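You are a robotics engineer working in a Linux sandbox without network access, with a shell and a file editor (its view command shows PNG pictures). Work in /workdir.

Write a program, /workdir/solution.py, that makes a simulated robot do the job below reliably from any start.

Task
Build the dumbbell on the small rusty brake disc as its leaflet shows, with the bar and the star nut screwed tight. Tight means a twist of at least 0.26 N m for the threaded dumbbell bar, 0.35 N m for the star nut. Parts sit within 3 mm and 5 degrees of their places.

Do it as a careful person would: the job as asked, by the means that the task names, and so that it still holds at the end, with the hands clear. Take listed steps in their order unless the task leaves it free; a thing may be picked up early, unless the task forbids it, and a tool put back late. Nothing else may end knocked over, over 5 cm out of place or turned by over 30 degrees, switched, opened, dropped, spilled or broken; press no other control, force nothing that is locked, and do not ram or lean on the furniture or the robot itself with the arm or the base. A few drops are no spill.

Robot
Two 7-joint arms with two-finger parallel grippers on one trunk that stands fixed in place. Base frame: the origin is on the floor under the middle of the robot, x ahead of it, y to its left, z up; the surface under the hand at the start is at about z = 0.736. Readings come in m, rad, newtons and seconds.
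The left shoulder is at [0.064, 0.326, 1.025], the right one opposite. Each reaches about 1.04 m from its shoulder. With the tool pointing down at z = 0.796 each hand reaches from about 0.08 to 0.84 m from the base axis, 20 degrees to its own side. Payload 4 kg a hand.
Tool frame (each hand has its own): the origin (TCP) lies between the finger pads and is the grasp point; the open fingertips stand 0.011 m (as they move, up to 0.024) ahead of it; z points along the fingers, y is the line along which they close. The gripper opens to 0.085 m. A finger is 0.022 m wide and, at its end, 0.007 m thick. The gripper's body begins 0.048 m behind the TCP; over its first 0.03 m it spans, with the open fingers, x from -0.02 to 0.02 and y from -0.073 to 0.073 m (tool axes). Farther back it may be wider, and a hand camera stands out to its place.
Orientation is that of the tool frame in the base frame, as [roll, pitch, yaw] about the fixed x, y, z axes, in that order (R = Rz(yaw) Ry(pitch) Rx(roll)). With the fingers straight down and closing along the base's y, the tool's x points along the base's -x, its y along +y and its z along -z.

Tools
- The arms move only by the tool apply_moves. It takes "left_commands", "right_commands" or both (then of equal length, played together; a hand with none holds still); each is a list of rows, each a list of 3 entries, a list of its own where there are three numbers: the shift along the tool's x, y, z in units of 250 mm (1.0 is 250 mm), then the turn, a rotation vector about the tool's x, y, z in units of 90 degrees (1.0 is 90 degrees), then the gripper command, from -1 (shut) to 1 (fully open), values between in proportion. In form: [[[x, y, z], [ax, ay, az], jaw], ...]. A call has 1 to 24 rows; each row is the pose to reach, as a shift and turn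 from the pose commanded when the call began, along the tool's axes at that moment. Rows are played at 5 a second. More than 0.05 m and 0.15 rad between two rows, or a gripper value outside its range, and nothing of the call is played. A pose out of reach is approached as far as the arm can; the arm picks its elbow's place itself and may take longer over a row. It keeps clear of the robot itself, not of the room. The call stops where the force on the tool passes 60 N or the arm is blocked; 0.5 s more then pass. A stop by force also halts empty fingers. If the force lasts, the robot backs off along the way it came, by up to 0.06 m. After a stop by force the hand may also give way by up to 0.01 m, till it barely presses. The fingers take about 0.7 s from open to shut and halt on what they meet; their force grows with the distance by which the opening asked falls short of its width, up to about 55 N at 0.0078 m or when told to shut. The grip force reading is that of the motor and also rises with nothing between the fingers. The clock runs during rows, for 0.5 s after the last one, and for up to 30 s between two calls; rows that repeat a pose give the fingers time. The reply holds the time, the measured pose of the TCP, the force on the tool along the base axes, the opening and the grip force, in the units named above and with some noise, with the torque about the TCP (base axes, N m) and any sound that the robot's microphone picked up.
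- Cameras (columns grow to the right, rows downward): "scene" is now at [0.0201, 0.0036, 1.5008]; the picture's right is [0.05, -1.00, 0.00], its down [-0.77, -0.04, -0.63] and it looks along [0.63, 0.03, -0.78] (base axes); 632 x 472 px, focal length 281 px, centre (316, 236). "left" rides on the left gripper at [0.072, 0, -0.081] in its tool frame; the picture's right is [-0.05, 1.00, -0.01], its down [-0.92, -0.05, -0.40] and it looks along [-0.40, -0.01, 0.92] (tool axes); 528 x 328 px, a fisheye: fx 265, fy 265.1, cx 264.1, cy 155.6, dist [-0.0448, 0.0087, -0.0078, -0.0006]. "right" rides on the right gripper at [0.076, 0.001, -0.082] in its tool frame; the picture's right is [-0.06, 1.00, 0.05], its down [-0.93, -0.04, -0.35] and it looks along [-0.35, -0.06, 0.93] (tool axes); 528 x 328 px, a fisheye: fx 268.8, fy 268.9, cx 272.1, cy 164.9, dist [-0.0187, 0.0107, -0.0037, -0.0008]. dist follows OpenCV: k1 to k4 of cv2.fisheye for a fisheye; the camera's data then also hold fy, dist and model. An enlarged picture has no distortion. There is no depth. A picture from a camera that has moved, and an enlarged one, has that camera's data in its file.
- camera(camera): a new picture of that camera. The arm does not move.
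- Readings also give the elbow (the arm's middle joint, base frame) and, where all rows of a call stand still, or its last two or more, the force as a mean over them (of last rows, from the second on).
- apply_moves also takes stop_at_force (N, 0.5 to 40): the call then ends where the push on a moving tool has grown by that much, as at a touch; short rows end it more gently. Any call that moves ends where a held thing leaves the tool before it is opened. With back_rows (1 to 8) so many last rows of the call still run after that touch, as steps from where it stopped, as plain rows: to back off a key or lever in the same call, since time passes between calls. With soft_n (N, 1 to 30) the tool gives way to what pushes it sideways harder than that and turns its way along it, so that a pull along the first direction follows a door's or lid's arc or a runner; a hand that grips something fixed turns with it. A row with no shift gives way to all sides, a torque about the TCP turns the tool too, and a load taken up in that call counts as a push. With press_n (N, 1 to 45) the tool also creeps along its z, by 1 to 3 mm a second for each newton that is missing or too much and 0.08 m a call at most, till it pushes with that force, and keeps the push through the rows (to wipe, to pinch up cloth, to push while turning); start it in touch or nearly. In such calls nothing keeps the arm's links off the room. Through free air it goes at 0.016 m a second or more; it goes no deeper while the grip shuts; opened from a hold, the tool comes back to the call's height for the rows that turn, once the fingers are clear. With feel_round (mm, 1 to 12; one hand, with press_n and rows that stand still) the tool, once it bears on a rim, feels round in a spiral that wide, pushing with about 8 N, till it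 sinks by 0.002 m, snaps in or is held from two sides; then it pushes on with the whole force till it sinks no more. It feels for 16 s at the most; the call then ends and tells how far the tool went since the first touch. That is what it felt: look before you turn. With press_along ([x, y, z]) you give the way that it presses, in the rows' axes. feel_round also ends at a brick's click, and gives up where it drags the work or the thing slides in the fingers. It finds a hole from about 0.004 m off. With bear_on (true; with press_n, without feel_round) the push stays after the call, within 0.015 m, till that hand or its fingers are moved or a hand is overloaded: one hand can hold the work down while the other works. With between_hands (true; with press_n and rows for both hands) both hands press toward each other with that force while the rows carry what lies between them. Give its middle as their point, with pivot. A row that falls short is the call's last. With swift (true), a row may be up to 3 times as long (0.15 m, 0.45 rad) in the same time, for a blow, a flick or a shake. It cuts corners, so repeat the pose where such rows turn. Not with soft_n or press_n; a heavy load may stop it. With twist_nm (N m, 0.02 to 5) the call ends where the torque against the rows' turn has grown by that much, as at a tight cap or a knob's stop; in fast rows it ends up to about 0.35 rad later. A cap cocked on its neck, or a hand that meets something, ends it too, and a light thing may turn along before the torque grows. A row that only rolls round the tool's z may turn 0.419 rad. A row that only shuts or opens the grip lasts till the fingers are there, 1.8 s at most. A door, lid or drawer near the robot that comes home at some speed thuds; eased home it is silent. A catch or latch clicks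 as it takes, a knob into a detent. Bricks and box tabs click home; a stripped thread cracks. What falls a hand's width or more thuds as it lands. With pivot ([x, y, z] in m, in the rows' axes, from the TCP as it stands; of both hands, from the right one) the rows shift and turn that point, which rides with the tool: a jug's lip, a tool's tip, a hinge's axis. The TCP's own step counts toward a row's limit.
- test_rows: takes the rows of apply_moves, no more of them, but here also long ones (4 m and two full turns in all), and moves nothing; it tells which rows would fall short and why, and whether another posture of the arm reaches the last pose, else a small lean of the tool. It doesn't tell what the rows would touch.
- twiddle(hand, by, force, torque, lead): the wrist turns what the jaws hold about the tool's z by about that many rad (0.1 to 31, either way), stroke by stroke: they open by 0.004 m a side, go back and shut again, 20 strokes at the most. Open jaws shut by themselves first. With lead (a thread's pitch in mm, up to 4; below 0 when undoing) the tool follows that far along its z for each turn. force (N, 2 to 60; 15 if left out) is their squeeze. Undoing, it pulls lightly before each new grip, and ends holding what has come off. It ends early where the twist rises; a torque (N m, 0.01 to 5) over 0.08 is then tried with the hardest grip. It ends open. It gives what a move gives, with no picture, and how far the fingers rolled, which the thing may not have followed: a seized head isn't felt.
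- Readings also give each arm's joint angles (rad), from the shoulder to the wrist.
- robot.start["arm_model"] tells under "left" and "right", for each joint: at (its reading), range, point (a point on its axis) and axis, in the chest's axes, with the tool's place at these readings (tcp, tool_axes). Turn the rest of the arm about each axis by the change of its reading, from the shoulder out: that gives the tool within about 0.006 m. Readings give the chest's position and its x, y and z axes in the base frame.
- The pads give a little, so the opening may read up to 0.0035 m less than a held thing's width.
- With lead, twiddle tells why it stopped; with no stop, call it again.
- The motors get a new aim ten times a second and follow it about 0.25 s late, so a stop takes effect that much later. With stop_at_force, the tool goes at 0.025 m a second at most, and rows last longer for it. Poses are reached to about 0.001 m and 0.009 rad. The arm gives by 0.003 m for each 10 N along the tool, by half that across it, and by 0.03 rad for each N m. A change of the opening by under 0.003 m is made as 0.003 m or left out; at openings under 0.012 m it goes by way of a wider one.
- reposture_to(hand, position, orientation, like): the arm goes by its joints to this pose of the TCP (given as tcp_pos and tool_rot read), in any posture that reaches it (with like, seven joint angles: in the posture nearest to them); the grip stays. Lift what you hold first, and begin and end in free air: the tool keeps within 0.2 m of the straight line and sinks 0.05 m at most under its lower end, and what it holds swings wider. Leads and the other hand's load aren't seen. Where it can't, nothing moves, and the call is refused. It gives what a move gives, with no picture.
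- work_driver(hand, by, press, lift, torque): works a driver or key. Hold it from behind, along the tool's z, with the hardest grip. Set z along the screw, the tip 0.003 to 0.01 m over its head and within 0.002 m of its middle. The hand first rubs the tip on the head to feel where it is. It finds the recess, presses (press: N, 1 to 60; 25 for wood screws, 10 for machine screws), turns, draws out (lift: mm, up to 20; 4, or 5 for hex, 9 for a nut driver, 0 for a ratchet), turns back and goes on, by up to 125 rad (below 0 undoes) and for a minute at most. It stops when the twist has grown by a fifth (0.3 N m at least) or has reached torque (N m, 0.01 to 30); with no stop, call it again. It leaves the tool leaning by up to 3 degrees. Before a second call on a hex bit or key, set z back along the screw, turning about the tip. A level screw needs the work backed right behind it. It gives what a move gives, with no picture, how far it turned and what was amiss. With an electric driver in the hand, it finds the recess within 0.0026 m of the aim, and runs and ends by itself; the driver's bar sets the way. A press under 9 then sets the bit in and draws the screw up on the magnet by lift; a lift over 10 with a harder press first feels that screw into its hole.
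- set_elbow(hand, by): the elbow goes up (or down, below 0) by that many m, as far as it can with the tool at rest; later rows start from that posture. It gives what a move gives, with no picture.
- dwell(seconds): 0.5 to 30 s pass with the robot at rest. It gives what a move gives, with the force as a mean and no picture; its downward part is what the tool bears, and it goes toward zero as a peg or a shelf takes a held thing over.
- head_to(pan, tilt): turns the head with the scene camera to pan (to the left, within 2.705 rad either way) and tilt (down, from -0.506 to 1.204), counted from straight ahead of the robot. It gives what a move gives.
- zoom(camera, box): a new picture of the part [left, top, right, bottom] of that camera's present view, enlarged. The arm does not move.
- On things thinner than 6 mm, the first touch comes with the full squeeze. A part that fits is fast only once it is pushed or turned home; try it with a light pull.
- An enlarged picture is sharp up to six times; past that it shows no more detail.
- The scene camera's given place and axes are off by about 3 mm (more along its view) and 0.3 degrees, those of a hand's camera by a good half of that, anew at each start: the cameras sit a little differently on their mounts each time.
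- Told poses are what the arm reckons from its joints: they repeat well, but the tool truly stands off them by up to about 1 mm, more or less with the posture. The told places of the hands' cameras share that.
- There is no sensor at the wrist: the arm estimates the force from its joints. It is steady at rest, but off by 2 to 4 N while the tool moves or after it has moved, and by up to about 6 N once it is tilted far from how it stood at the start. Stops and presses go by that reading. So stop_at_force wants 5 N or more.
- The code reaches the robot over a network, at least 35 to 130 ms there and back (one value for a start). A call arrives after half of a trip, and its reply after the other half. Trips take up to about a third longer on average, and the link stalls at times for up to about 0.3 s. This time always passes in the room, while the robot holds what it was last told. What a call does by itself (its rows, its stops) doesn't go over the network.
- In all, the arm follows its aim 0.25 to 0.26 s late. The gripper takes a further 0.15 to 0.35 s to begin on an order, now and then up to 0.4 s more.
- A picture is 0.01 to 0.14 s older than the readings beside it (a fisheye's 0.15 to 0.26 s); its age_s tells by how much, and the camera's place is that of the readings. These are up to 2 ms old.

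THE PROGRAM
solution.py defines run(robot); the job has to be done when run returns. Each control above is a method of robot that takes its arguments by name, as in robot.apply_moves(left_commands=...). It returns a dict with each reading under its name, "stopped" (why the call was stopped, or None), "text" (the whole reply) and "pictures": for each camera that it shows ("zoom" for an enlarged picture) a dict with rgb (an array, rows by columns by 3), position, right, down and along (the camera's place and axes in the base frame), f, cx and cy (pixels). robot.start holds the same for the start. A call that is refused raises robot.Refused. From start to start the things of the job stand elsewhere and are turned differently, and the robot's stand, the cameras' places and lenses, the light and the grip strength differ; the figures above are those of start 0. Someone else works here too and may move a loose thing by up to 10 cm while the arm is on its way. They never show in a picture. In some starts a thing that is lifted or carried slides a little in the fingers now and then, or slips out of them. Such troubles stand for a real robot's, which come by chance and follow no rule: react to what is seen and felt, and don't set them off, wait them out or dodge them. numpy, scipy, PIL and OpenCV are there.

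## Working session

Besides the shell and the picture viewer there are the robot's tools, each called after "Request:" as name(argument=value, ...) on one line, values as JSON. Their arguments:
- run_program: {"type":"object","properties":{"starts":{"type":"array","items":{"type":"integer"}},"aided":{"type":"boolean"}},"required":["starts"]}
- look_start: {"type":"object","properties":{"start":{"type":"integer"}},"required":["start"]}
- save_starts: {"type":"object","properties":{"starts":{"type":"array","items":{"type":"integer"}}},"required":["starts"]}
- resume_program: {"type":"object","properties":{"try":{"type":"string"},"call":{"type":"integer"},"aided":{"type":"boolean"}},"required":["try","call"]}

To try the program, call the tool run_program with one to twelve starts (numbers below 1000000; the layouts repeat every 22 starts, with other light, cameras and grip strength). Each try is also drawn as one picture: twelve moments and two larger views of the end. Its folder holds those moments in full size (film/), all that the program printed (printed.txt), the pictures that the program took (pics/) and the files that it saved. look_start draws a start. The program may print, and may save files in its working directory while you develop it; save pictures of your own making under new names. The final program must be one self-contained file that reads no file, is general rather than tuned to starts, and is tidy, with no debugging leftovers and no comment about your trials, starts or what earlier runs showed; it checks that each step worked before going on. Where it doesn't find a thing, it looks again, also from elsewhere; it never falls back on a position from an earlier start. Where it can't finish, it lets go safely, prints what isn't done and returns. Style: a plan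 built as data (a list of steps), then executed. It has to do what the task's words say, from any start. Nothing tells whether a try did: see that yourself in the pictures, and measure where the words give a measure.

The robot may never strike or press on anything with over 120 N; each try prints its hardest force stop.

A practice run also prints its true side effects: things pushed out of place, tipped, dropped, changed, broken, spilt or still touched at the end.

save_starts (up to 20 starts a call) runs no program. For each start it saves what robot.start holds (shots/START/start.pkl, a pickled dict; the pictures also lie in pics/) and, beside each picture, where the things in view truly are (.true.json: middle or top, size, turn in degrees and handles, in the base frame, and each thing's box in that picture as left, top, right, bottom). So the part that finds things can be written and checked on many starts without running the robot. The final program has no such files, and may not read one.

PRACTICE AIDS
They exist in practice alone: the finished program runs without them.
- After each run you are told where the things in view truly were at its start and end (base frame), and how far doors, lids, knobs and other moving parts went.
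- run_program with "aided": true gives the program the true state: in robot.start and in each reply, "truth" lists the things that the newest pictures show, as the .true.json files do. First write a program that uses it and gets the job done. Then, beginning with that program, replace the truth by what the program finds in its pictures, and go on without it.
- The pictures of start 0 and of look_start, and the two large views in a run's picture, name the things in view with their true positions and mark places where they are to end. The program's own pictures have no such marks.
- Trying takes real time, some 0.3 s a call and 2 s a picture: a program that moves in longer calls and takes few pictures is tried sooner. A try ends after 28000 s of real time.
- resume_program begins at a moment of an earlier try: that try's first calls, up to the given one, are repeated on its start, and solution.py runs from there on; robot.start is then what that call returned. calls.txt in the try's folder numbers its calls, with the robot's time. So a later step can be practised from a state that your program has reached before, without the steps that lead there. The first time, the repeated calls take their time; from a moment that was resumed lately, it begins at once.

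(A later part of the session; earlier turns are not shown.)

```bash
cd /workdir && cat src/c_plan.py src/d_robot.py
```

```text
# ---------------------------------------------------------------- planning

# Resting postures: x of the TCP, inward heading, tilt, and joint angles (right arm) to be near.
POSTURES = {
    "upright": (0.42, 0.0, 0.0, [-0.5, 0.15, -0.45, 1.4, 0.05, 1.6, 0.0]),
    "slanted": (0.53, 0.8, SLANT, [-0.75, 0.17, -0.15, 1.8, 2.05, -1.2, -1.35]),
}


class Arm:
    """Kinematics of one arm, to foresee how its joints follow a way of the tool."""

    def __init__(self, start, hand):
        model = start["arm_model"][hand]
        chest, origin = np.array(start["chest axes"]), np.array(start["chest position"])
        self.at, self.range = np.array(model["at"]), np.array(model["range"])
        self.points = np.array(model["point"]) @ chest + origin
        self.axes = np.array(model["axis"]) @ chest
        self.axes /= np.linalg.norm(self.axes, axis=1, keepdims=True)
        self.tcp = np.array(model["tcp"]) @ chest + origin
        self.tool = (np.array(model["tool_axes"]) @ chest).T
        self.rests = {}
        for name, (x, heading, tilt, near) in POSTURES.items():
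            pose = np.array([x, 0.39 * SIDE[hand], 1.15]), tool(-SIDE[hand] * heading, tilt)
            self.rests[name] = pose, self.solve(pose, np.append(near[:6], -SIDE[hand] * near[6]))

    def forward(self, joints):
        """The tool's place and axes, and each joint's point and axis."""
        turn, shift, points, axes = np.eye(3), np.zeros(3), [], []
        for point, axis, own in zip(self.points, self.axes, rotation(self.axes * (joints - self.at)[:, None])):
            points.append(turn @ point + shift)
            axes.append(turn @ axis)
            shift = shift + turn @ (point - own @ point)
            turn = turn @ own
        return turn @ self.tcp + shift, turn @ self.tool, np.array(points), np.array(axes)

    def solve(self, pose, joints):
        for _ in range(25):
            place, turn, points, axes = self.forward(joints)
            miss = np.r_[pose[0] - place, 0.3 * rotation_vector(pose[1] @ turn.T)]
            if np.linalg.norm(miss) < 5e-4:
                return joints
            jacobian = np.r_[np.cross(axes, place - points).T, 0.3 * axes.T]
            change = jacobian.T @ np.linalg.solve(jacobian @ jacobian.T + 1e-4 * np.eye(6), miss)
            joints = joints + change * min(1, 0.3 / np.abs(change).max())
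        return None

    def follow(self, joints, poses):
        """The joints at each pose, or None if they come near a limit or have to whip round."""
        track = []
        for pose in poses:
            new = self.solve(pose, joints)
            if new is None or np.abs(new - joints).max() > 0.45:
                return None
            spare = np.minimum(new - self.range[:, 0], self.range[:, 1] - new)
            if (spare < [0.3, 0.2, 0.3, 0.06, 0.25, 0.1, 0.25]).any() or new[3] < 0.22:
                return None
            joints = new
            track.append(new)
        return track

    def links(self, joints):
        """Points along the middle of the arm, from the upper arm to the gripper's body."""
        place, turn, points, _ = self.forward(joints)
        corners = [(points[1] + points[3]) / 2, points[3], points[5], place - 0.2 * turn[:, 2]]
        return np.vstack([np.linspace(a, b, 6) for a, b in zip(corners, corners[1:])])


def trace(poses):
    """Closely spaced poses along a way through the given ones."""
    return poses[:1] + [p for a, b in zip(poses, poses[1:]) for p in between(a, b, 0.03, 0.12)]


def onward(way, place):
    """The rest of a way, from its pose that lies most nearly over a place."""
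    way = trace(way)
    return way[np.argmin([np.linalg.norm((p - place) * (1, 1, 0.2)) for p, _ in way]):]


def raised(pose, by):
    return pose[0] + by * UP, pose[1]


def raised_to(pose, height):
    return raised(pose, max(height - pose[0][2], 0))


def gap_to(parts, points):
    """The least distance from the points to the parts, each taken as solid down to the bench."""
    gap = 1.0
    for part in parts:
        out = np.linalg.norm(points[:, :2] - part.foot[:2], axis=1) / part.unit
        for inner, outer, _, top in part.shape.tubes:
            beside = np.maximum(out - outer, inner - out) * part.unit
            gap = min(gap, np.maximum(beside, points[:, 2] - part.at(top)[2]).min())
    return gap


def grasp_pose(part, heading, tilt):
    """Where the tool holds a part; heading and tilt count as if the part stood upright.
    A leaning tool takes it near the pads' lowest corner."""
    radius, height = part.shape.held_by
    lean, axes = leaning(part.turn[:, 2]), tool(heading, tilt)
    corner = np.array([-0.011 * np.sign(tilt), 0, fingertip(2 * radius * part.unit)])
    beyond = np.interp(abs(tilt), [0, 0.4, SLANT, 1.2], [0, -0.004, 0.002, 0.012]) + (part.kind == "grip") * 0.004
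    ahead = np.sign(tilt) * rotation(heading * UP)[:, 0]
    return part.at(height) + lean @ (beyond * ahead - axes @ corner), lean @ axes


@dataclass
class Job:
    """How one hand brings one part to its place."""
    hand: str
    posture: str
    part: Part
    heading: float
    tilt: float
    opening: float
    grasp: tuple
    enter: list = None     # from rest to where the hand sights the target
    fetch: list = None     # from there to just over the part
    carry: list = None     # from there to just over the target
    leave: list = None     # from there back to rest

    def bodies(self):
        """Points over the empty hand and over the hand with its load, in the tool frame."""
        body = hand_points(self.opening)[::3]
        load = np.vstack([ring(tube[1], z, 24) for tube in self.part.shape.tubes for z in tube[2:]])
        return body, np.vstack([body, (self.part.place(load) - self.grasp[0]) @ self.grasp[1]])


class Planner:
    """Chooses grasps and ways that the arms can follow and that touch nothing."""

    def __init__(self, arms, built, loose, clutter, failed):
        self.arms, self.built, self.loose, self.failed = arms, built, loose, failed
        self.base = built[0]
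        self.high = self.base.at(280)[2] + 0.06
        self.clutter = {}
        for cells in (1, 3, 6, 15):
            disc = cv2.getStructuringElement(cv2.MORPH_ELLIPSE, (2 * cells + 1,) * 2)
            self.clutter[cells * Bench.CELL] = cv2.dilate(clutter, disc)

    def clutter_gap(self, points):
        i = np.clip(np.searchsorted(Bench.XS, points[:, 0]), 0, len(Bench.XS) - 1)
        j = np.clip(np.searchsorted(Bench.YS, points[:, 1]), 0, len(Bench.YS) - 1)
        free = [margin for margin, heights in self.clutter.items()
                if ((heights[i, j] == 0) | (points[:, 2] > self.base.foot[2] + heights[i, j] + 0.01)).all()]
        return max(free, default=0.0)

    def gap(self, poses, body, parts):
        points = np.vstack([place + body @ axes.T for place, axes in poses])
        if (points[:, 2] < self.base.foot[2] + np.tile(body[:, 2] < -0.04, len(poses)) * 0.008).any():
            return 0.0
        return min(gap_to(parts, points), self.clutter_gap(points))

    def besides(self, part):
        return self.built + [p for p in self.loose if p is not part]

    def track(self, hand, joints, poses):
        """The joints along a way, if the arm follows it clear of the things and the other arm."""
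        track = self.arms[hand].follow(joints, trace(poses))
        if track is None:
            return None
        links = np.vstack([self.arms[hand].links(q) for q in track[::2]])
        inward = -SIDE[hand] * links[:, 1]
        if (gap_to(self.built + self.loose, links) < 0.06 or self.clutter_gap(links - 0.05 * UP) < 0.05
                or inward.max() > 0.2 or (inward[links[:, 0] < 0.22] > -0.14).any()
                or links[:, 2].min() < self.base.foot[2] + 0.1):
            return None
        return track

    def room(self, part):
        """The bench's cells, and how much room a part would have round it at each."""
        cells = lattice(Bench.XS, Bench.YS)
        room = distance_transform_edt((self.clutter[Bench.CELL] == 0) & (cells[..., 0] > 0.3)) * Bench.CELL
        for other in self.besides(part):
            room = np.minimum(room, np.linalg.norm(cells - other.foot[:2], axis=-1) - other.shape.radius * other.unit)
        return cells, np.maximum(room - part.shape.radius * part.unit, 0)

    def gates(self, part):
        """Spots toward the dumbbell at which to raise a part that is carried low so far.
        The best are those where it could fall without hitting anything."""
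        cells, room = self.room(part)
        gates = cells[::10, ::10].reshape(-1, 2)
        risk = 0.25 * np.exp(-room[::10, ::10].ravel() / 0.045)
        for end, scatter in ((part.foot[:2], 0.015), (self.base.foot[:2], 0.075)):
            along = map_coordinates(room, ((np.linspace(gates, end, 12) - cells[0, 0]) / Bench.CELL).T, order=1)
            risk += (np.exp(-along / scatter).mean(1) + 0.15) * np.linalg.norm(gates - end, axis=1)
        return gates[np.argsort(risk)[[0, 1, 3, 7, 15, 30]]]

    def ways(self, part, low, far, body):
        """Clear ways from a pose over a part to one over the dumbbell, the lowest first."""
        least = max(low[0][2], far[0][2])
        levels = [z for z in (least, least + 0.05, least + 0.11) if z < self.high] + [max(least, self.high)]
        gates = [low[0][:2]] if part.kind == "bar" else [*self.gates(part), low[0][:2]]
        for lift, gate in product((0.0, 0.08, 1.0), gates):
            for level in levels:
                start = raised(low, min(lift, level - low[0][2]))
                rise = [(np.append(gate, z), low[1]) for z in (start[0][2], level)]
                way = [low, start, *rise, raised_to(far, level), far]
                if self.gap(trace(way[1:-1]), body, self.besides(part)) > 0.014:
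                    yield way
                    break

    def holds(self, part, tilts):
        """Each clear way to have the fingers round a part, with what speaks against it."""
        first, count = heading_of(part.turn[:, 2]), 36
        if part.kind == "star nut":
            first, count = heading_of(part.turn[:, 1] @ leaning(part.turn[:, 2])), 6
        for (rank, tilt), play in product(enumerate(tilts), (0.018, 0.009)):
            opening = min(2 * part.shape.held_by[0] * part.unit + play, 0.085)
            body = hand_points(opening)
            for heading in wrap(first + np.arange(count) * 2 * np.pi / count):
                for lift in (0.0, 0.003, 0.006) if part.fallen else (0.0,):
                    grasp = raised(grasp_pose(part, heading, tilt), lift)
                    gap = self.gap([grasp], body, self.besides(part))
                    if gap > 0.0025:
                        awkward = 5 * abs(grasp[1][2, 1]) + 4 * grasp[1][2, 2] if part.fallen else 1.5 * rank
                        cost = awkward + 0.8 * (play < 0.01) + 150 * lift - 130 * min(gap, 0.02)
                        yield cost, (part, heading, tilt, opening, grasp)
                        break

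    def grasps(self, parts, tilts):
        """Each clear grasp of these parts that an arm reaches, the most promising first."""
        rated = []
        for (cost, hold), hand, posture in product([h for p in parts for h in self.holds(p, tilts)], SIDE, POSTURES):
            job, slanted = Job(hand, posture, *hold), posture == "slanted"
            if job.part.fallen or slanted == (job.tilt > 0.7):
                out = job.part.foot - self.arms[hand].points[1]
                twist = wrap(heading_of(np.cross(UP, job.grasp[1][:, 1])) - heading_of(out) + SIDE[hand] * 0.6 * slanted)
                tried = sum(old.hand == hand and abs(wrap(old.heading - job.heading)) < 0.45
                            and np.linalg.norm(old.part.foot - job.part.foot) < 0.01 for old in self.failed)
                rated.append((cost + 0.7 * abs(twist) + 3 * np.hypot(*out[:2]) + 2 * tried, job))
        for _, job in sorted(rated, key=lambda r: r[0]):
            rest, joints = self.arms[job.hand].rests[job.posture]
            track = self.arms[job.hand].follow(joints, trace([rest, raised(job.grasp, 0.1), job.grasp]))
            if track and self.track(job.hand, track[-1], [job.grasp]):
                yield job

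    def seats(self, job, height):
        """Clear poses in which the hand can leave the part at its place."""
        there = replace(job.part, foot=self.base.at(height), turn=np.eye(3))
        others = [p for p in self.loose if p is not job.part]
        out = heading_of(self.base.foot - self.arms[job.hand].points[1])
        if job.tilt > 0.7:
            headings = self.slants(job.hand)
        else:
            headings = out + np.array([0, 0.5, -0.5]) + 0.5 * wrap(job.heading - out)
        poses = [grasp_pose(there, heading, job.tilt) for heading in headings]
        gaps = [min(self.gap([pose], hand_points(job.opening), others), 0.016) for pose in poses]
        order = np.argsort(np.negative(gaps), kind="stable")
        return [poses[i] for i in (order if job.part.fallen else order[:3]) if gaps[i] > 0.005]

    def complete(self, job, seat, height):
        """The job with all its ways, or None if the arm cannot do it so."""
        part, grasp, bar = job.part, job.grasp, job.part.kind == "bar"
        rest, joints = self.arms[job.hand].rests[job.posture]
        hover = raised(grasp, max(0.05, (part.at(part.shape.height) - part.at(part.shape.held_by[1]))[2] + 0.02))
        over = raised(seat, ((HUB_TOP if bar else BAR_TOP) - height) * part.unit + 0.03)
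        body, loaded = job.bodies()
        back = np.cross(over[1][:, 1], UP) * (0.09 if bar else 0.06 * np.cos(job.tilt) ** 2)
        sight = over[0] + back, over[1]
        enter, leave = [rest, raised_to(sight, self.high), sight], [raised_to(over, self.high), rest]
        if (self.gap(trace(enter), body, self.besides(None)) < 0.012
                or not self.track(job.hand, joints, enter + [over, seat] + leave[:1])):
            return None
        for carry in islice(self.ways(part, raised(grasp, 0.04) if bar else hover, over, loaded), 9):
            fetch = [enter[1], raised_to(hover, self.high), hover] if bar else carry[-2::-1]
            if self.track(job.hand, joints, enter + fetch + [grasp] + carry + [seat] + leave):
                return replace(job, enter=enter[1:], fetch=fetch, carry=carry, leave=leave)
        return None

    def job(self, parts, height):
        """How to bring one of these parts to its height on the dumbbell, or None."""
        for job in islice(self.grasps(parts, parts[0].shape.tilts), 60):
            for seat in self.seats(job, height):
                whole = self.complete(job, seat, height)
                if whole:
                    return whole
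        return None

    def free_spots(self, part):
        """Spots on the bench, well apart, that are near a part and have room for it."""
        cells, room = self.room(part)
        cost = np.linalg.norm(cells - part.foot[:2], axis=-1) - 5 * np.minimum(room, 0.07)
        cost[(cells[..., 0] < 0.37) | (cells[..., 0] > 0.66) | (np.abs(cells[..., 1]) > 0.3) | (room < 0.02)] = np.inf
        for _ in range(3):
            spot = cells.reshape(-1, 2)[cost.argmin()]
            if cost.min() < np.inf:
                yield np.append(spot, self.base.foot[2])
            cost[np.linalg.norm(cells - spot, axis=-1) < 0.13] = np.inf

    def setting_up(self, part):
        """How to stand a fallen or hemmed-in part upright on a free spot of the bench."""
        other_way_up = replace(part, foot=part.at(part.shape.height), turn=part.turn * (1, -1, -1))
        spots, turns = list(self.free_spots(part)), sorted(np.arange(-3, 5) * np.pi / 4, key=abs)
        for job in islice(self.grasps([part] + [other_way_up] * int(part.turn[2, 2] < 0.5), ANY_TILT), 30):
            (rest, joints), grasp, (body, loaded) = self.arms[job.hand].rests[job.posture], job.grasp, job.bodies()
            for spot, turn in product(spots, turns):
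                spin = rotation(turn * UP) @ leaning(job.part.turn[:, 2]).T
                seat = spot + spin @ (grasp[0] - job.part.foot), spin @ grasp[1]
                leave = [raised_to(seat, self.high), rest]
                if self.gap(trace([raised(seat, 0.002)] + leave), body, self.besides(part)) < 0.005:
                    continue
                for level in grasp[0][2] + np.array([0.07, 0.14, 0.33]):
                    carry = [raised_to(grasp, level), raised_to(seat, level), raised(seat, 0.02)]
                    if self.gap(trace(carry), loaded, self.besides(part)) > 0.005:
                        fetch = leave[:1] + carry[1::-1]
                        if (self.gap(trace([carry[0], grasp]), body, self.besides(part)) > 0.0025
                                and self.track(job.hand, joints, [rest] + fetch + [grasp] + carry + [seat] + leave)):
                            return replace(job, fetch=fetch, carry=carry, leave=leave)
                        break
        raise Trouble(f"no hand can take the {part.kind} without touching something else")

    def slants(self, hand):
        """Headings in which this hand can lean toward the dumbbell, the easiest first."""
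        out = heading_of(self.base.foot - self.arms[hand].points[1])
        return out - SIDE[hand] * np.array([0.65, 0.45, 0.85, 1.05, 0.25, 1.25, 1.45, 0.05])

    def steadying(self, busy=None):
        """A hand, and a way for its shut fingers from rest to just over the rusty disc's rim."""
        body = hand_points(0.0)
        farther_first = sorted(SIDE.keys() - {busy}, key=lambda hand: SIDE[hand] * self.base.foot[1])
        for hand, need, aside in product(farther_first, (0.016, 0.005), (0.0, 0.5, -0.5, 0.9, -0.9)):
            rest, joints = self.arms[hand].rests["slanted"]
            for heading in self.slants(hand):
                axes = tool(heading, SLANT)
                spot = self.base.at(30) - 72 * self.base.unit * rotation((heading + aside) * UP)[:, 0]
                touch = spot - axes @ SHUT_CORNER, axes
                off = touch[0] + (spot - self.base.at(30)) + 0.05 * UP, axes
                way = [rest, raised_to(off, self.high), off, raised(touch, 0.022)]
                if self.gap(trace([off, touch]), body, self.loose) > need and self.track(hand, joints, way):
                    return hand, way
        raise Trouble("no hand can reach the rusty disc's rim")

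    def wrenching(self, flange):
        """A hand, and a way for it from rest down along the bar to its flange, with room to turn there."""
        body = hand_points(0.08)
        for need, hand in product((0.02, 0.006), SIDE):
            rest, joints = self.arms[hand].rests["slanted"]
            for heading in self.slants(hand):
                start, end = (grasp_pose(flange, heading + s * SWING / 2, SLANT) for s in (1, -1))
                way = [rest, raised_to(start, self.high), raised(start, 0.03), start]
                if self.gap(trace([start, end]), body, self.loose) > need and self.track(hand, joints, way + [end]):
                    return hand, way
        raise Trouble("no hand can reach the bar's flange")


# ------------------------------------------------------------------- robot

class Hand:
    """One arm with its gripper and camera."""

    def __init__(self, robot, name, readings):
        self.robot, self.name, self.readings = robot, name, readings
        self.arm = Arm(robot.start, name)
        self.jaw = 1.0
        self.lens = robot.start["pictures"][name]
        self.mount = (View(self.lens).eye - self.place) @ self.axes, View(self.lens).axes @ self.axes
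        self.camera_error = np.zeros(3)

    def reading(self, what):
        return np.array(self.readings[f"{self.name}_{what}"], float)

    @property
    def place(self):
        return self.reading("tcp_pos")

    @property
    def axes(self):
        return Rotation.from_euler("xyz", self.reading("tool_rot")).as_matrix()

    @property
    def pose(self):
        return self.place, self.axes

    @property
    def opening(self):
        return float(self.reading("gripper_width"))

    def play(self, rows, **options):
        """Plays rows of (shift, turn, jaw) in metres and radians; tells why they stopped."""
        commands = [[(np.array(s) / 0.25).tolist(), (np.array(t) / (np.pi / 2)).tolist(), float(j)]
                    for s, t, j in rows]
        reply = self.robot.apply_moves(**{f"{self.name}_commands": commands}, **options)
        self.readings.update(reply)
        return reply["stopped"]

    def rows_to(self, poses):
        place, axes = self.pose
        return [((p - place) @ axes, rotation_vector(axes.T @ r), self.jaw) for p, r in poses]

    def travel(self, way, step=0.04):
        """Goes through free air by way of these poses."""
        poses = []
        for a, b in zip([self.pose] + way, way):
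            if np.linalg.norm(a[0] - b[0]) + np.linalg.norm(a[1] - b[1]) > 1e-6:
                poses += between(a, b, step, 0.125)
        while poses:
            count = len(poses) if len(poses) < 5 else min(len(poses) - 2, 8)
            leg, poses = poses[:count], poses[count:]
            leg = between(self.pose, leg[0], 0.048, 0.145) + leg[1:]
            stopped = self.play(self.rows_to(leg if poses else leg + leg[-1:] * 2))
            if stopped or self.away_from(leg[-1]) > 0.02:
                raise Trouble(f"the {self.name} hand did not get there ({stopped or 'it fell short'})")

    def away_from(self, pose):
        return np.linalg.norm(np.r_[self.place - pose[0], 0.1 * rotation_vector(self.axes.T @ pose[1])])

    def settle(self, pose):
        for allowed in (0.001, 0.0016):
            if self.away_from(pose) > allowed:
                self.travel([pose])

    def feel(self, pose):
        """Moves slowly to the pose; true if the tool met something on the way.
        The force reading is rough, so a touch counts only if it comes twice at one place."""
        touch = None
        for _ in range(12):
            poses = between(self.pose, pose, 0.04, 0.1)
            stopped = self.play(self.rows_to(poses[:3]), stop_at_force=10 if touch is None else 12)
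            short = self.away_from(poses[:3][-1])
            if "force" not in stopped if stopped else short > 0.012:
                raise Trouble(stopped or f"something holds the {self.name} arm back")
            if touch is not None and np.linalg.norm(self.place - touch) < 0.0012:
                break
            if stopped or short > 0.004:
                touch = self.place
            elif len(poses) <= 3:
                return False
        return True

    def withdraw(self, way):
        """Rises straight up to the way's height and follows it."""
        self.travel([raised_to(self.pose, way[0][0][2])] + way)

    def grip(self, opening):
        jaw = float(np.clip(opening / 0.0425 - 1, -1, 1))
        if jaw != self.jaw:
            self.jaw = jaw
            self.play([(np.zeros(3), np.zeros(3), jaw)] * 2)

    def roll(self, angle, step, sink=0.0, **options):
        """Turns the tool about its own axis, clockwise from above; tells how far it went and if it stopped."""
        count = int(abs(angle) / step) + 1
        rows = [(sink * UP * i / count, angle * UP * i / count, self.jaw) for i in range(1, count + 1)]
        axes, joint = self.axes, self.reading("joint angles")[6]
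        stopped = self.play(rows, **options)
        roughly = (self.reading("joint angles")[6] - joint) * (self.arm.axes[6] @ self.arm.tool[:, 2])
        return roughly + wrap(heading_of((axes.T @ self.axes)[:, 0]) - roughly), stopped

    def swing(self, angle, axis):
        """A small clockwise step of the tool round an upright axis."""
        place, axes = self.pose
        shift = rotation(-angle * UP) @ (place - axis) + axis - place
        self.play([(shift @ axes, -angle * UP @ axes, self.jaw)] * 3)

    def twist(self):
        return self.reading("moment")[2]

    def park(self):
        """Goes up and out of the way, wherever the hand is."""
        place = self.arm.rests["upright"][0][0]
        if np.linalg.norm((self.place - place) * (0.2, 1, 1)) > 0.035:
            self.withdraw([(place, self.axes)])

    def rest(self, posture):
        """Takes up a known posture at the resting place."""
        (place, axes), joints = self.arm.rests[posture]
        self.park()
        if np.abs(self.reading("joint angles") - joints).max() > 0.2:
            self.readings.update(self.robot.reposture_to(
                hand=self.name, position=place.tolist(), like=joints.tolist(),
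                orientation=Rotation.from_matrix(axes).as_euler("xyz").tolist()))

    def calibrate(self):
        """Finds where the camera truly sits; the fingers must be fully open."""
        picture = self.robot.camera(camera=self.name)["pictures"][self.name]
        error, match = camera_error(picture, *self.pose)
        if match > 0.4:
            self.camera_error = error

    def look(self, point, radius):
        """An enlarged view of what lies within radius of a point."""
        place, axes = self.pose
        right, down, along = self.mount[1] @ axes.T
        whole = View(dict(self.lens, position=place + axes @ self.mount[0], right=right, down=down, along=along))
        half = np.clip(self.lens["f"] * np.arctan2(radius, np.linalg.norm(point - whole.eye)), 44, 150)
        picture = enlarge(self.robot, self.name, whole, whole.pixels(point), (half, half))
        return View(picture, axes @ self.camera_error, (place, axes, self.opening))


def enlarge(robot, camera, view, centre, half):
    half = np.minimum(half, view.size / 2)
    centre = np.clip(centre, half, view.size - half)
    box = np.r_[centre - half, centre + half].round().astype(int).tolist()
    picture = robot.zoom(camera=camera, box=box)["pictures"]["zoom"]
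    return dict(picture, cx=picture["cx"] - 0.5, cy=picture["cy"] - 0.5)
```

```bash
cd /workdir && cat src/e_build.py
```

```text
class Builder:
    """Carries out the steps of the plan and checks each of them."""

    def __init__(self, robot):
        self.robot = robot
        readings = dict(robot.start)
        self.hands = {name: Hand(robot, name, readings) for name in SIDE}
        self.head = View(robot.start["pictures"]["scene"])
        self.head_error = np.zeros(3)
        self.base = None       # the rusty disc
        self.stack = []        # kind and height of each part on it
        self.loose = []
        self.clutter = 0.0     # heights of the other things on the bench
        self.last_seen = {}    # for each kind, the last view that showed all its parts, and these
        self.barred = []       # things that were mistaken for parts
        self.failed = []       # jobs whose grasp did not work

    def on_axis(self, kind, height):
        bar = 0 if kind in ("hub", "bar", "bar tip") else BAR_TOP - height
        return Part(kind, self.base.at(height), self.base.unit, bar=bar)

    def built(self):
        return [self.base] + [self.on_axis(kind, z) for kind, z in self.stack]

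    def waiting(self):
        return [step["part"] for step in PLAN if step["do"] == "fit"][len(self.stack):]

    def lying(self, kind):
        return [part for part in self.loose if part.kind == kind]

    def missing(self, kind):
        return len(self.lying(kind)) < self.waiting().count(kind)

    def landmark(self):
        """The part of the dumbbell that the head sees best."""
        tops = [part for part in self.built() if part.kind == "grey disc"]
        return tops[0] if tops else replace(self.base, kind="rim")

    def planner(self):
        arms = {name: hand.arm for name, hand in self.hands.items()}
        return Planner(arms, self.built(), [p for p in self.loose if not p.fallen], self.clutter, self.failed)

    # Looking

    def overview(self):
        """The bench as the head sees it, from two enlarged halves."""
        corners = self.head.pixels(lattice([0.27, 0.97], [-0.56, 0.56], [BENCH_GUESS]).reshape(-1, 3))
        top = self.head.pixels(np.array([0.82, 0.1, BENCH_GUESS + 0.3]))
        low, high = np.minimum(corners.min(0), top), corners.max(0)
        half = (high - low) / (3.9, 2)
        halves = [enlarge(self.robot, "scene", self.head, centre, half) for centre in (low + half, high - half)]
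        return View(stitch(halves), self.head_error)

    def head_look(self, point, radius):
        half = radius / self.head.pixel_size(point)
        picture = enlarge(self.robot, "scene", self.head, self.head.pixels(point), (1.33 * half, half))
        return View(picture, self.head_error)

    def from_head(self, part):
        return fit(self.head_look(part.at(30), 0.12), part, 0.012)

    def views_from_above(self):
        """Views of the bench from each hand's camera, high over it."""
        for x in (0.58, 0.42):
            for hand in self.hands.values():
                hand.rest("upright")
                rest = hand.pose
                hand.grip(0.085)
                hand.settle((np.array([x, 0.18 * SIDE[hand.name], rest[0][2] - 0.03]), tool(0, 0.35)))
                picture = self.robot.camera(camera=hand.name)["pictures"][hand.name]
                view = View(picture, hand.axes @ hand.camera_error, (*hand.pose, hand.opening))
                hand.travel([rest])
                yield view

    def views_of(self, point, radius):
        """Two enlarged views of what lies within radius of a point, from a hand's camera high over it."""
        hand = self.hands["left" if point[1] > 0 else "right"]
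        hand.rest("upright")
        hand.grip(0.085)
        rest, views = hand.pose, []
        for aside in (0.11, -0.11):
            x, y = np.clip(point[0] - 0.1, 0.36, 0.56), np.clip(abs(point[1]), 0.06, 0.4) + aside
            hand.settle((np.array([x, y * SIDE[hand.name], rest[0][2] - 0.03]), tool(0, 0.35)))
            views.append(hand.look(point, radius))
        hand.travel([rest])
        return views

    def spot(self, bench, likely):
        """Updates where the loose parts lie; those that this view cannot show keep their places."""
        view, waiting, found = bench.view, self.waiting(), []
        for kind in (k for k in SHAPES if k in waiting):
            known, barred = self.built() + found, [p for p in self.barred if p.kind == kind]
            hidden = view.covered(known, 20).astype("f4")
            seen = [with_lobes(view, p) for p in bench.find(kind, waiting.count(kind), known, likely.get(kind), barred)
                    if p.match > 0.2]
            kept = [p for p in self.lying(kind) if all(np.linalg.norm(p.foot - s.foot) > 0.02 for s in seen)
                    and (view.hand or View.sample([hidden], view.pixels(p.foot[None]))[0][0])]
            found += sorted(seen + kept, key=lambda p: -p.match)[:waiting.count(kind)]
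        blocks = [Part("block", p.at(-BAR_FOOT_IN_BLOCK), p.unit) for p in found if p.kind == "bar" and not p.fallen]
        self.loose = found + (blocks or self.lying("block"))

    def survey(self):
        """Sees where everything lies now; gives the bench and, for each kind, where it is likely to be."""
        for hand in self.hands.values():
            hand.park()
        view = self.overview()
        mark = self.landmark()
        seen = fit(view, mark, 0.015)
        if seen.match < 0.35:
            around = lattice(*[np.arange(-0.1, 0.11, 0.05)] * 2, [0]).reshape(-1, 3)
            seen = max((fit(view, replace(mark, foot=mark.foot + a), 0.03) for a in around), key=lambda p: p.match)
            if seen.match < 0.25:
                raise Trouble("the dumbbell is not to be seen")
        self.base = replace(self.base, foot=self.base.foot + seen.foot - mark.foot)
        bench = Bench(view, self.base.foot[2], self.base.unit, self.base)
        likely = {kind: maximum_filter(bench.layer(bench.changes(then) | view.covered(parts + self.built(), 5), 8), 9) > 0.9
                  for kind, (then, parts) in self.last_seen.items()}
        self.spot(bench, likely)
        self.clutter = bench.clutter(self.built(), self.loose, self.clutter)
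        self.last_seen.update({kind: (bench, self.lying(kind)) for kind in self.waiting() if not self.missing(kind)})
        return bench, likely

    def search(self, kind):
        """The loose parts of a kind. Looks closer at one that was not to be had, and
        from elsewhere for one that is missing."""
        bench, likely = self.survey()
        doubted = [p for p in self.lying(kind) if any(np.linalg.norm(p.foot - j.part.foot) < 0.03 for j in self.failed)]
        others = [p for p in self.loose if p not in doubted]
        mask = bench.view.covered(doubted, 40)
        if self.missing(kind) and kind in self.last_seen:
            mask |= bench.changes(self.last_seen[kind][0])
        mask &= ~bench.view.covered([p for p in self.built() + others if p.shape.radius < 50], 3)
        fallen = (self.examine(kind, cells, self.built() + others) for cells in bench.patches(mask, kind))
        part = next(filter(None, fallen), None)
        if part:
            self.loose = others + [part]
        else:
            self.barred += [p for p in doubted if p.match < 0.35]
            self.loose = [p for p in self.loose if p not in self.barred]
        for view in [] if self.lying(kind) else self.views_from_above():
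            self.spot(Bench(view, self.base.foot[2], self.base.unit, self.base), likely)
            if self.lying(kind):
                break
        if not self.lying(kind):
            raise Trouble(f"the {kind} is not to be seen")
        self.clutter = bench.clutter(self.built(), self.loose, self.clutter)
        return self.lying(kind)

    def examine(self, kind, cells, known):
        """The part, lying any way, that the head sees in front of these cells, or None."""
        rays = (self.head.eye - cells) / (self.head.eye - cells)[:, 2:]
        top = self.landmark()
        shelf = top.foot[2] - self.base.foot[2]
        on_top = np.linalg.norm((cells + rays * (shelf + 0.03)).mean(0) - top.at(30)) < 85 * top.unit
        middles = np.vstack([cells + rays * height for height in on_top * shelf + np.arange(0.004, 0.065, 0.006)])
        guess = Part(kind, middles.mean(0), top.unit, fallen=True)
        radius = 0.5 * np.ptp(middles, axis=0).max() + (guess.shape.radius + 0.15 * guess.shape.height) * top.unit
        for part in fit_any_way(self.views_of(guess.foot, radius), guess, middles):
            if part.match > 0.28 and all(np.linalg.norm(part.middle - p.middle) > 0.02 for p in known):
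                if part.turn[2, 2] < 0.993 or part.foot[2] > self.base.foot[2] + 0.006:
                    return part
                foot = np.append(part.middle[:2], self.base.foot[2])
                return replace(part, foot=foot, turn=leaning(part.turn[:, 2]).T @ part.turn, fallen=False)
        return None

    def sight(self, hand, part, reach, depth=0.0):
        """Measures a part closely with a hand's camera."""
        radius, height = part.shape.circles[0]
        radius = max(radius, min(part.shape.radius, 45)) + 10 * (part.kind == "grip")
        for _ in range(2):
            view = hand.look(part.at(height), radius * part.unit + reach)
            seen = fit(view, part, reach, depth)
            if seen.match > 0.24:
                return with_lobes(view, seen)
        raise Trouble(f"the {part.kind} is not where it was expected")

    def sight_axis(self, hand):
        """Where this hand has to go to be over the dumbbell's axis, at the bench's height."""
        kind, height = self.stack[-1] if self.stack else ("hub", 0)
        if kind not in ("hub", "grey disc", "washer", "star nut"):
            kind, height = "bar tip", self.stack[0][1]
        return self.sight(hand, self.on_axis(kind, height), 0.008).at(-height)

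    # Finding the rusty disc

    def find(self, step):
        """Looks at the rusty disc and touches it, to gauge the kit, the bench and the cameras."""
        for hand in self.hands.values():
            hand.rest("upright")
            hand.grip(0.085)
            hand.calibrate()
        disc = find_rusty_disc(self.overview())
        disc = disc or next(filter(None, map(find_rusty_disc, self.views_from_above())), None)
        if disc is None:
            raise Trouble("the rusty disc is not to be seen")
        hand = self.hands["left"]
        rest = hand.pose
        hand.travel([(disc.foot + [-0.09, 0.02, 0.37], tool(0, 0.25))])
        view = hand.look(disc.foot, 0.12)
        hand.travel([rest])
        from_head = View(self.head_look(disc.foot, 0.13).picture)
        disc = fit(view, disc, 0.024, 0.024)
        if min(disc.match, fit(from_head, disc, 0.024).match) < 0.35:
            raise Trouble("the rusty disc is not where it was")
        self.gauge(disc, view.eye, from_head, BENCH_GUESS + 30 * disc.unit)
        self.survey()
        name, way = self.planner().steadying()
        mark = self.from_head(self.base)
        with self.steadied(name, way) as rim_height:
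            pass
        self.check_unmoved(mark)
        self.gauge(disc, view.eye, from_head, rim_height)

    def gauge(self, disc, eye, from_head, rim_height):
        """The disc as a hand saw it from eye gets its true distance and size by the height of its rim."""
        gain = (eye[2] - rim_height) / (eye[2] - disc.at(30)[2])
        self.base = replace(disc, foot=eye + gain * (disc.foot - eye), unit=gain * disc.unit)
        self.head_error = self.base.foot - fit(from_head, self.base, 0.024).foot
        self.loose, self.clutter, self.last_seen = [], 0.0, {}

    @contextmanager
    def steadied(self, name, way):
        """Keeps a hand's shut fingers pressing on the rusty disc's rim; gives the rim's height."""
        hand = self.hands[name]
        hand.rest("slanted")
        hand.grip(0)
        try:
            hand.travel(way[1:])
            hand.play(hand.rows_to([hand.pose] * 12), press_n=25, bear_on=True,
                      press_along=(-UP @ hand.axes).tolist())
            height = (hand.place + hand.axes @ SHUT_CORNER)[2]
            if hand.reading("ft_force")[2] < 12 or abs(height - self.base.at(30)[2]) > 0.017:
                raise Trouble("the steadying hand missed the rusty disc's rim")
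            yield height
        finally:
            hand.travel([raised(hand.pose, 0.02)])
            hand.withdraw(way[-2::-1])

    def check_unmoved(self, mark):
        view = self.head_look(mark.at(30), 0.12)
        if fit(view, mark, 0.003).match < max(0.2, 0.7 * fit(view, mark, 0.02).match):
            raise Trouble("the rusty disc has been moved")

    # Putting a part on

    def fit(self, step):
        kind, height = step["part"], step["rests_at"]
        try:
            self.bring(kind, height)
        except Trouble:
            # A part that leaves the fingers on the bar may have slid home by itself.
            bench = self.survey()[0]
            if not (self.missing(kind) and bench.shows(self.on_axis(kind, height))):
                raise
        self.stack.append((kind, height))

    def prepare(self, kind, height):
        """The job for a part of this kind. One that cannot be had as it lies is first set up on a free spot."""
        for _ in range(3):
            parts = sorted(self.search(kind), key=lambda p: not p.fallen)
            job = None if parts[0].fallen and kind != "bar" else self.planner().job(parts, height)
            if job:
                return job
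            if kind == "bar":
                break
            self.set_up(self.planner().setting_up(parts[0]))
        raise Trouble(f"no hand can take the {kind} without touching something else")

    def set_up(self, job):
        hand = self.hands[job.hand]
        hand.rest(job.posture)
        hand.grip(job.opening)
        way_out = job.fetch[::-1] + job.leave[-1:]
        try:
            hand.travel(job.fetch)
            with self.carrying(hand, job):
                hand.feel(raised(job.carry[-1], -0.03))
            way_out = job.leave
        finally:
            hand.withdraw(onward(way_out, hand.place))

    def bring(self, kind, height):
        job = self.prepare(kind, height)
        hand = self.hands[job.hand]
        hand.rest(job.posture)
        hand.grip(0.085 if kind == "bar" else job.opening)
        mark = self.from_head(self.landmark())
        way_out = job.leave[-1:]
        try:
            hand.travel(job.enter)
            way_out = job.enter[:1] + way_out
            axis = self.sight_axis(hand)
            hand.grip(job.opening)
            hand.travel(job.fetch)
            way_out = job.fetch[::-1] + way_out
            with self.carrying(hand, job) as (part, grasp):
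                self.check_unmoved(mark)
                self.lower(hand, part, grasp, axis, height)
            way_out = job.leave
            seated = replace(self.on_axis(kind, height), foot=axis + height * part.unit * UP)
            part = self.sight(hand, seated, 0.004, 0.0 if kind == "bar" else 0.012)
            if abs(part.foot[2] - seated.foot[2]) > 0.006:
                raise Trouble(f"the {kind} does not sit at its height")
        finally:
            hand.withdraw(onward(way_out, hand.place))

    @staticmethod
    def holds(hand, part):
        return abs(hand.opening - 2 * part.shape.held_by[0] * part.unit + 0.001) < 0.004

    def pick_up(self, hand, job):
        """Looks at the part from just above and grips it; gives the part and the tool's pose."""
        part, grasp, kind, heading = job.part, job.grasp, job.part.kind, job.heading
        self.loose = [p for p in self.loose if np.linalg.norm(p.middle - part.middle) > 1e-6]
        self.failed.append(job)
        if not part.fallen:
            top = replace(part, kind="bar tip" if kind == "bar" else kind)
            part = replace(self.sight(hand, top, 0.014), kind=kind)
            if kind == "star nut":
                heading += wrap(heading_of(part.turn[:, 1]) - heading, LOBE)
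            grasp = grasp_pose(part, heading, job.tilt)
        hand.settle(raised_to(grasp, hand.place[2]))
        if hand.feel(grasp) and hand.place[2] > grasp[0][2] + 0.0015:
            if not part.fallen or hand.place[2] > grasp[0][2] + 0.007:
                raise Trouble(f"the fingers met something beside the {kind}")
            grasp = raised(hand.pose, 0.001)
        hand.settle(grasp)
        hand.grip(0)
        if not self.holds(hand, part):
            hand.grip(job.opening)
            raise Trouble(f"the fingers did not close on the {kind}")
        self.failed.pop()
        across = hand.axes[:, 1]
        return replace(part, foot=part.foot - across * (across @ (part.foot - hand.place))), hand.pose

    @contextmanager
    def carrying(self, hand, job):
        """Picks the job's part up, holds it over its target and lets go in the end.
        After trouble, a part that is still held is first set down where it came from."""
        part, grasp = self.pick_up(hand, job)
        try:
            hand.travel(job.carry, step=0.03)
            yield part, grasp
        except Trouble:
            hand.play(hand.rows_to([hand.pose] * 3))
            if hand.opening > part.shape.held_by[0] * part.unit:
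                hand.withdraw(onward(job.carry[::-1], hand.place))
                hand.settle(raised(grasp, 0.03))
                hand.feel(raised(grasp, -0.001))
            raise
        finally:
            hand.grip(job.opening)

    @staticmethod
    def carried(part, then, now):
        """A held part after the tool went from one pose to another."""
        turn = now[1] @ then[1].T
        return replace(part, foot=now[0] + turn @ (part.foot - then[0]), turn=turn @ part.turn)

    def in_hand(self, hand, part):
        """Measures how the held part lies in the fingers now."""
        if not self.holds(hand, part):
            raise Trouble(f"the {part.kind} has slipped in the fingers")
        bar = part.kind == "bar"
        view = hand.look(part.at(part.shape.circles[0][1]), 0.08 if bar else 0.045)
        level = fit(view, part, 0.009, 0.0 if bar else 0.012)
        leaning = fit(view, level, 0.004, 0.0 if bar else 0.006, lean=hand.axes[:, 1])
        best = leaning if leaning.match > level.match + 0.04 else level
        return best if best.match > 0.18 else part

    def lower(self, hand, part, grasp, axis, height):
        """Lines the held part up with the axis and lowers it until it rests at its height."""
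        mouth = (HUB_TOP if part.kind == "bar" else BAR_TOP) * part.unit
        seat = height * part.unit

        def probe(aside):
            """How high the part's foot gets stopped when it is lowered this far off the axis."""
            upright = rotation(np.cross(part.turn[:, 2], UP))
            lowest = axis + aside + upright @ (grasp[0] - part.foot), upright @ grasp[1]
            hand.settle(raised(lowest, mouth + 0.02))
            hand.feel(raised(lowest, seat - 0.005))
            return self.carried(part, grasp, hand.pose).foot[2] - axis[2]

        for number, aside in enumerate(np.vstack([np.zeros((2, 3)), ring(0.002, 0, 4), ring(0.004, 0, 6)])):
            part, grasp = self.in_hand(hand, self.carried(part, grasp, hand.pose)), hand.pose
            reached = probe(aside)
            if reached < seat + 0.003:
                return
            hand.travel([raised(hand.pose, mouth + 0.02 - reached)], step=0.015)
            if part.kind == "bar" and number == 0:
                # The fingers hide how far the bar has slid down; a touch on the hub's face tells.
                reached = probe(np.cross(UP, hand.axes[:, 1]) * 13 * part.unit)
                part = replace(part, foot=part.foot + (mouth - reached) * UP)
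                hand.travel([raised(hand.pose, 0.02)])
        raise Trouble(f"the {part.kind} does not go on")

    # Screwing

    def screw(self, step):
        """One hand steadies the rusty disc while the other screws the top part down."""
        kind, height, torque = step["part"], step["rests_at"], step["torque"]
        self.survey()
        name, way = self.planner().steadying()
        hand = next(h for h in self.hands.values() if h.name != name)
        hand.rest("upright")
        with self.steadied(name, way):
            twist = self.screw_from_above(hand, height, torque)
        self.stack[-1] = kind, height
        if kind == "bar" and twist < torque + SURE:
            twist = self.wrench(height, torque)
        if twist < torque:
            raise Trouble(f"the {kind} does not get tight")

    def screw_from_above(self, hand, seat, torque):
        """Screws the top part down to its seat; gives the twist that it has held."""
        kind, height = self.stack[-1]
        top = self.on_axis("bar tip" if kind == "bar" else kind, height)
        rest, axes = hand.pose, tool(heading_of(self.base.foot - hand.arm.points[1]), 0)
        lookout = top.at(top.shape.height) + 0.05 * UP - 0.06 * axes[:, 0], axes
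        opening = 2 * SHAPES[kind].held_by[0] * top.unit + 0.016
        hand.grip(opening)
        try:
            hand.travel([lookout])
            top = self.sight(hand, top, 0.008, 0.014)
            left = max((top.foot[2] - self.base.foot[2]) / top.unit - seat, 0)
            twist = self.wind(hand, replace(top, kind=kind), left / THREAD_PITCH * 2 * np.pi, torque)
            hand.withdraw([(top.at(top.shape.height) + 0.025 * UP, hand.axes), lookout])
            home = replace(self.on_axis(top.kind, seat), foot=top.at(-left))
            if self.sight(hand, home, 0.009, 0.014).foot[2] > home.foot[2] + 0.003:
                raise Trouble(f"the {kind} has not gone all the way down")
            return twist
        finally:
            hand.grip(opening)
            hand.withdraw([raised(lookout, -0.02), rest])

    def wind(self, hand, part, expected, torque):
        """Turns the part clockwise, stroke by stroke, until it stops; gives the twist that it held."""
        nut = part.kind == "star nut"
        opening, width = hand.opening, 2 * part.shape.held_by[0] * part.unit
        grasp = part.at(4 if nut else 212) + fingertip(width) * UP, tool(heading_of(hand.axes[:, 0]), 0)
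        hand.settle((part.at(part.shape.height) + 0.025 * UP, grasp[1]))
        if hand.feel(grasp):
            raise Trouble(f"the fingers met something beside the {part.kind}")
        hand.settle(grasp)
        back = 2.0 + nut * wrap(heading_of(part.turn[:, 1]) - heading_of(hand.axes[:, 0]) - 2.0, LOBE)
        turned, rolled, idles, twists = 0.0, 0.0, [], []
        for _ in range(int(expected / STROKE) + 6):
            rolled += hand.roll(-back, 0.4)[0]
            idles.append(hand.twist())
            hand.grip(0)
            idles.append(hand.twist())
            if not self.holds(hand, part):
                raise Trouble(f"the fingers did not close on the {part.kind}")
            angle, twist = self.stroke(hand, expected - 3.5 - turned, np.mean(idles), torque)
            hand.grip(opening)
            idles.append(hand.twist())
            turned, rolled, back = turned + angle, rolled + angle, max(round(angle / LOBE), 1) * LOBE
            twists += [twist] * (twist is not None)
            if len(twists) > nut or max(twists, default=0.0) > torque + SURE:
                break
        hand.roll(-rolled, 0.4)
        return max(twists, default=0.0)

    def stroke(self, hand, free, idle, torque):
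        """Turns the held part by one stroke, fast for the angle that it is sure to run free.
        Gives the angle and, if the part has come to its stop, the twist that it held."""
        lead = THREAD_PITCH * self.base.unit / (2 * np.pi)
        turned, twist = 0.0, None
        for _ in range(8):
            ahead, left = free - turned, STROKE - turned
            angle, step, limit = (min(left, ahead), 0.28, 0.5) if ahead > 0.3 else (min(left, 2.1), 0.11, 0.22)
            went, stopped = hand.roll(angle, step, sink=angle * lead, twist_nm=limit)
            turned += went
            if stopped or hand.twist() - idle > 0.17:
                went, twist = self.tighten(hand, hand.place, idle, torque, 0.8)
                turned += went
            if turned > STROKE - 0.05 or twist is not None:
                break
        return turned, twist

    def wrench(self, height, torque):
        """Tightens the bar by its flange, where weak fingers have more leverage than on its shaft."""
        self.survey()
        flange, planner = self.on_axis("flange", height), self.planner()
        name, way = planner.wrenching(flange)
        hand, opening = self.hands[name], 2 * flange.shape.radius * flange.unit + 0.014
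        hand.rest("slanted")
        hand.grip(opening)
        with self.steadied(*planner.steadying(busy=name)):
            try:
                hand.travel(way[1:2])
                axis = self.sight_axis(hand)
                way[1:] = [(place + axis - self.base.foot, axes) for place, axes in way[1:]]
                hand.travel(way[1:-1], step=0.025)
                hand.feel(way[-1])
                idles = []
                for _ in range(4):
                    hand.swing(0.0, axis)
                    idles.append(hand.twist())
                hand.grip(0)
                if not self.holds(hand, flange):
                    raise Trouble("the fingers did not close on the bar's flange")
                return self.tighten(hand, axis, np.mean(idles), torque, SWING)[1] or 0.0
            finally:
                hand.grip(opening)
                hand.withdraw(way[1::-1])

    @staticmethod
    def tighten(hand, axis, idle, torque, most):
        """Turns on in small steps, feeling the twist at rest. Gives the angle and the
        twist that was held, which is None if the part still runs freely."""
        step, twists, means = 0.05, [], []
        while len(twists) * step < most and max(means[:-3], default=0.0) < torque + SURE:
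            hand.swing(step, axis)
            twists.append(hand.twist() - idle)
            means.append(sum(twists[-3:]) / 3)
            if len(twists) > 1 and min(twists[-2:]) > torque + 2 * SURE:
                return len(twists) * step, min(twists[-2:])
            if len(twists) > 2 and max(means[-5:]) < 0.11:
                return len(twists) * step, None
        return len(twists) * step, max(means)


def run(robot):
    builder = Builder(robot)
    for number, step in enumerate(PLAN):
        for _ in range(ATTEMPTS[step["do"]]):
            try:
                getattr(builder, step["do"])(step)
                break
            except (Trouble, robot.Refused) as trouble:
                print(f"{step['do']} {step['part']}: {trouble}")
        else:
            print("Not done:", ", ".join(f"{s['do']} {s['part']}" for s in PLAN[number:]))
            return
    print("The dumbbell is built, with the bar and the star nut tight.")
```

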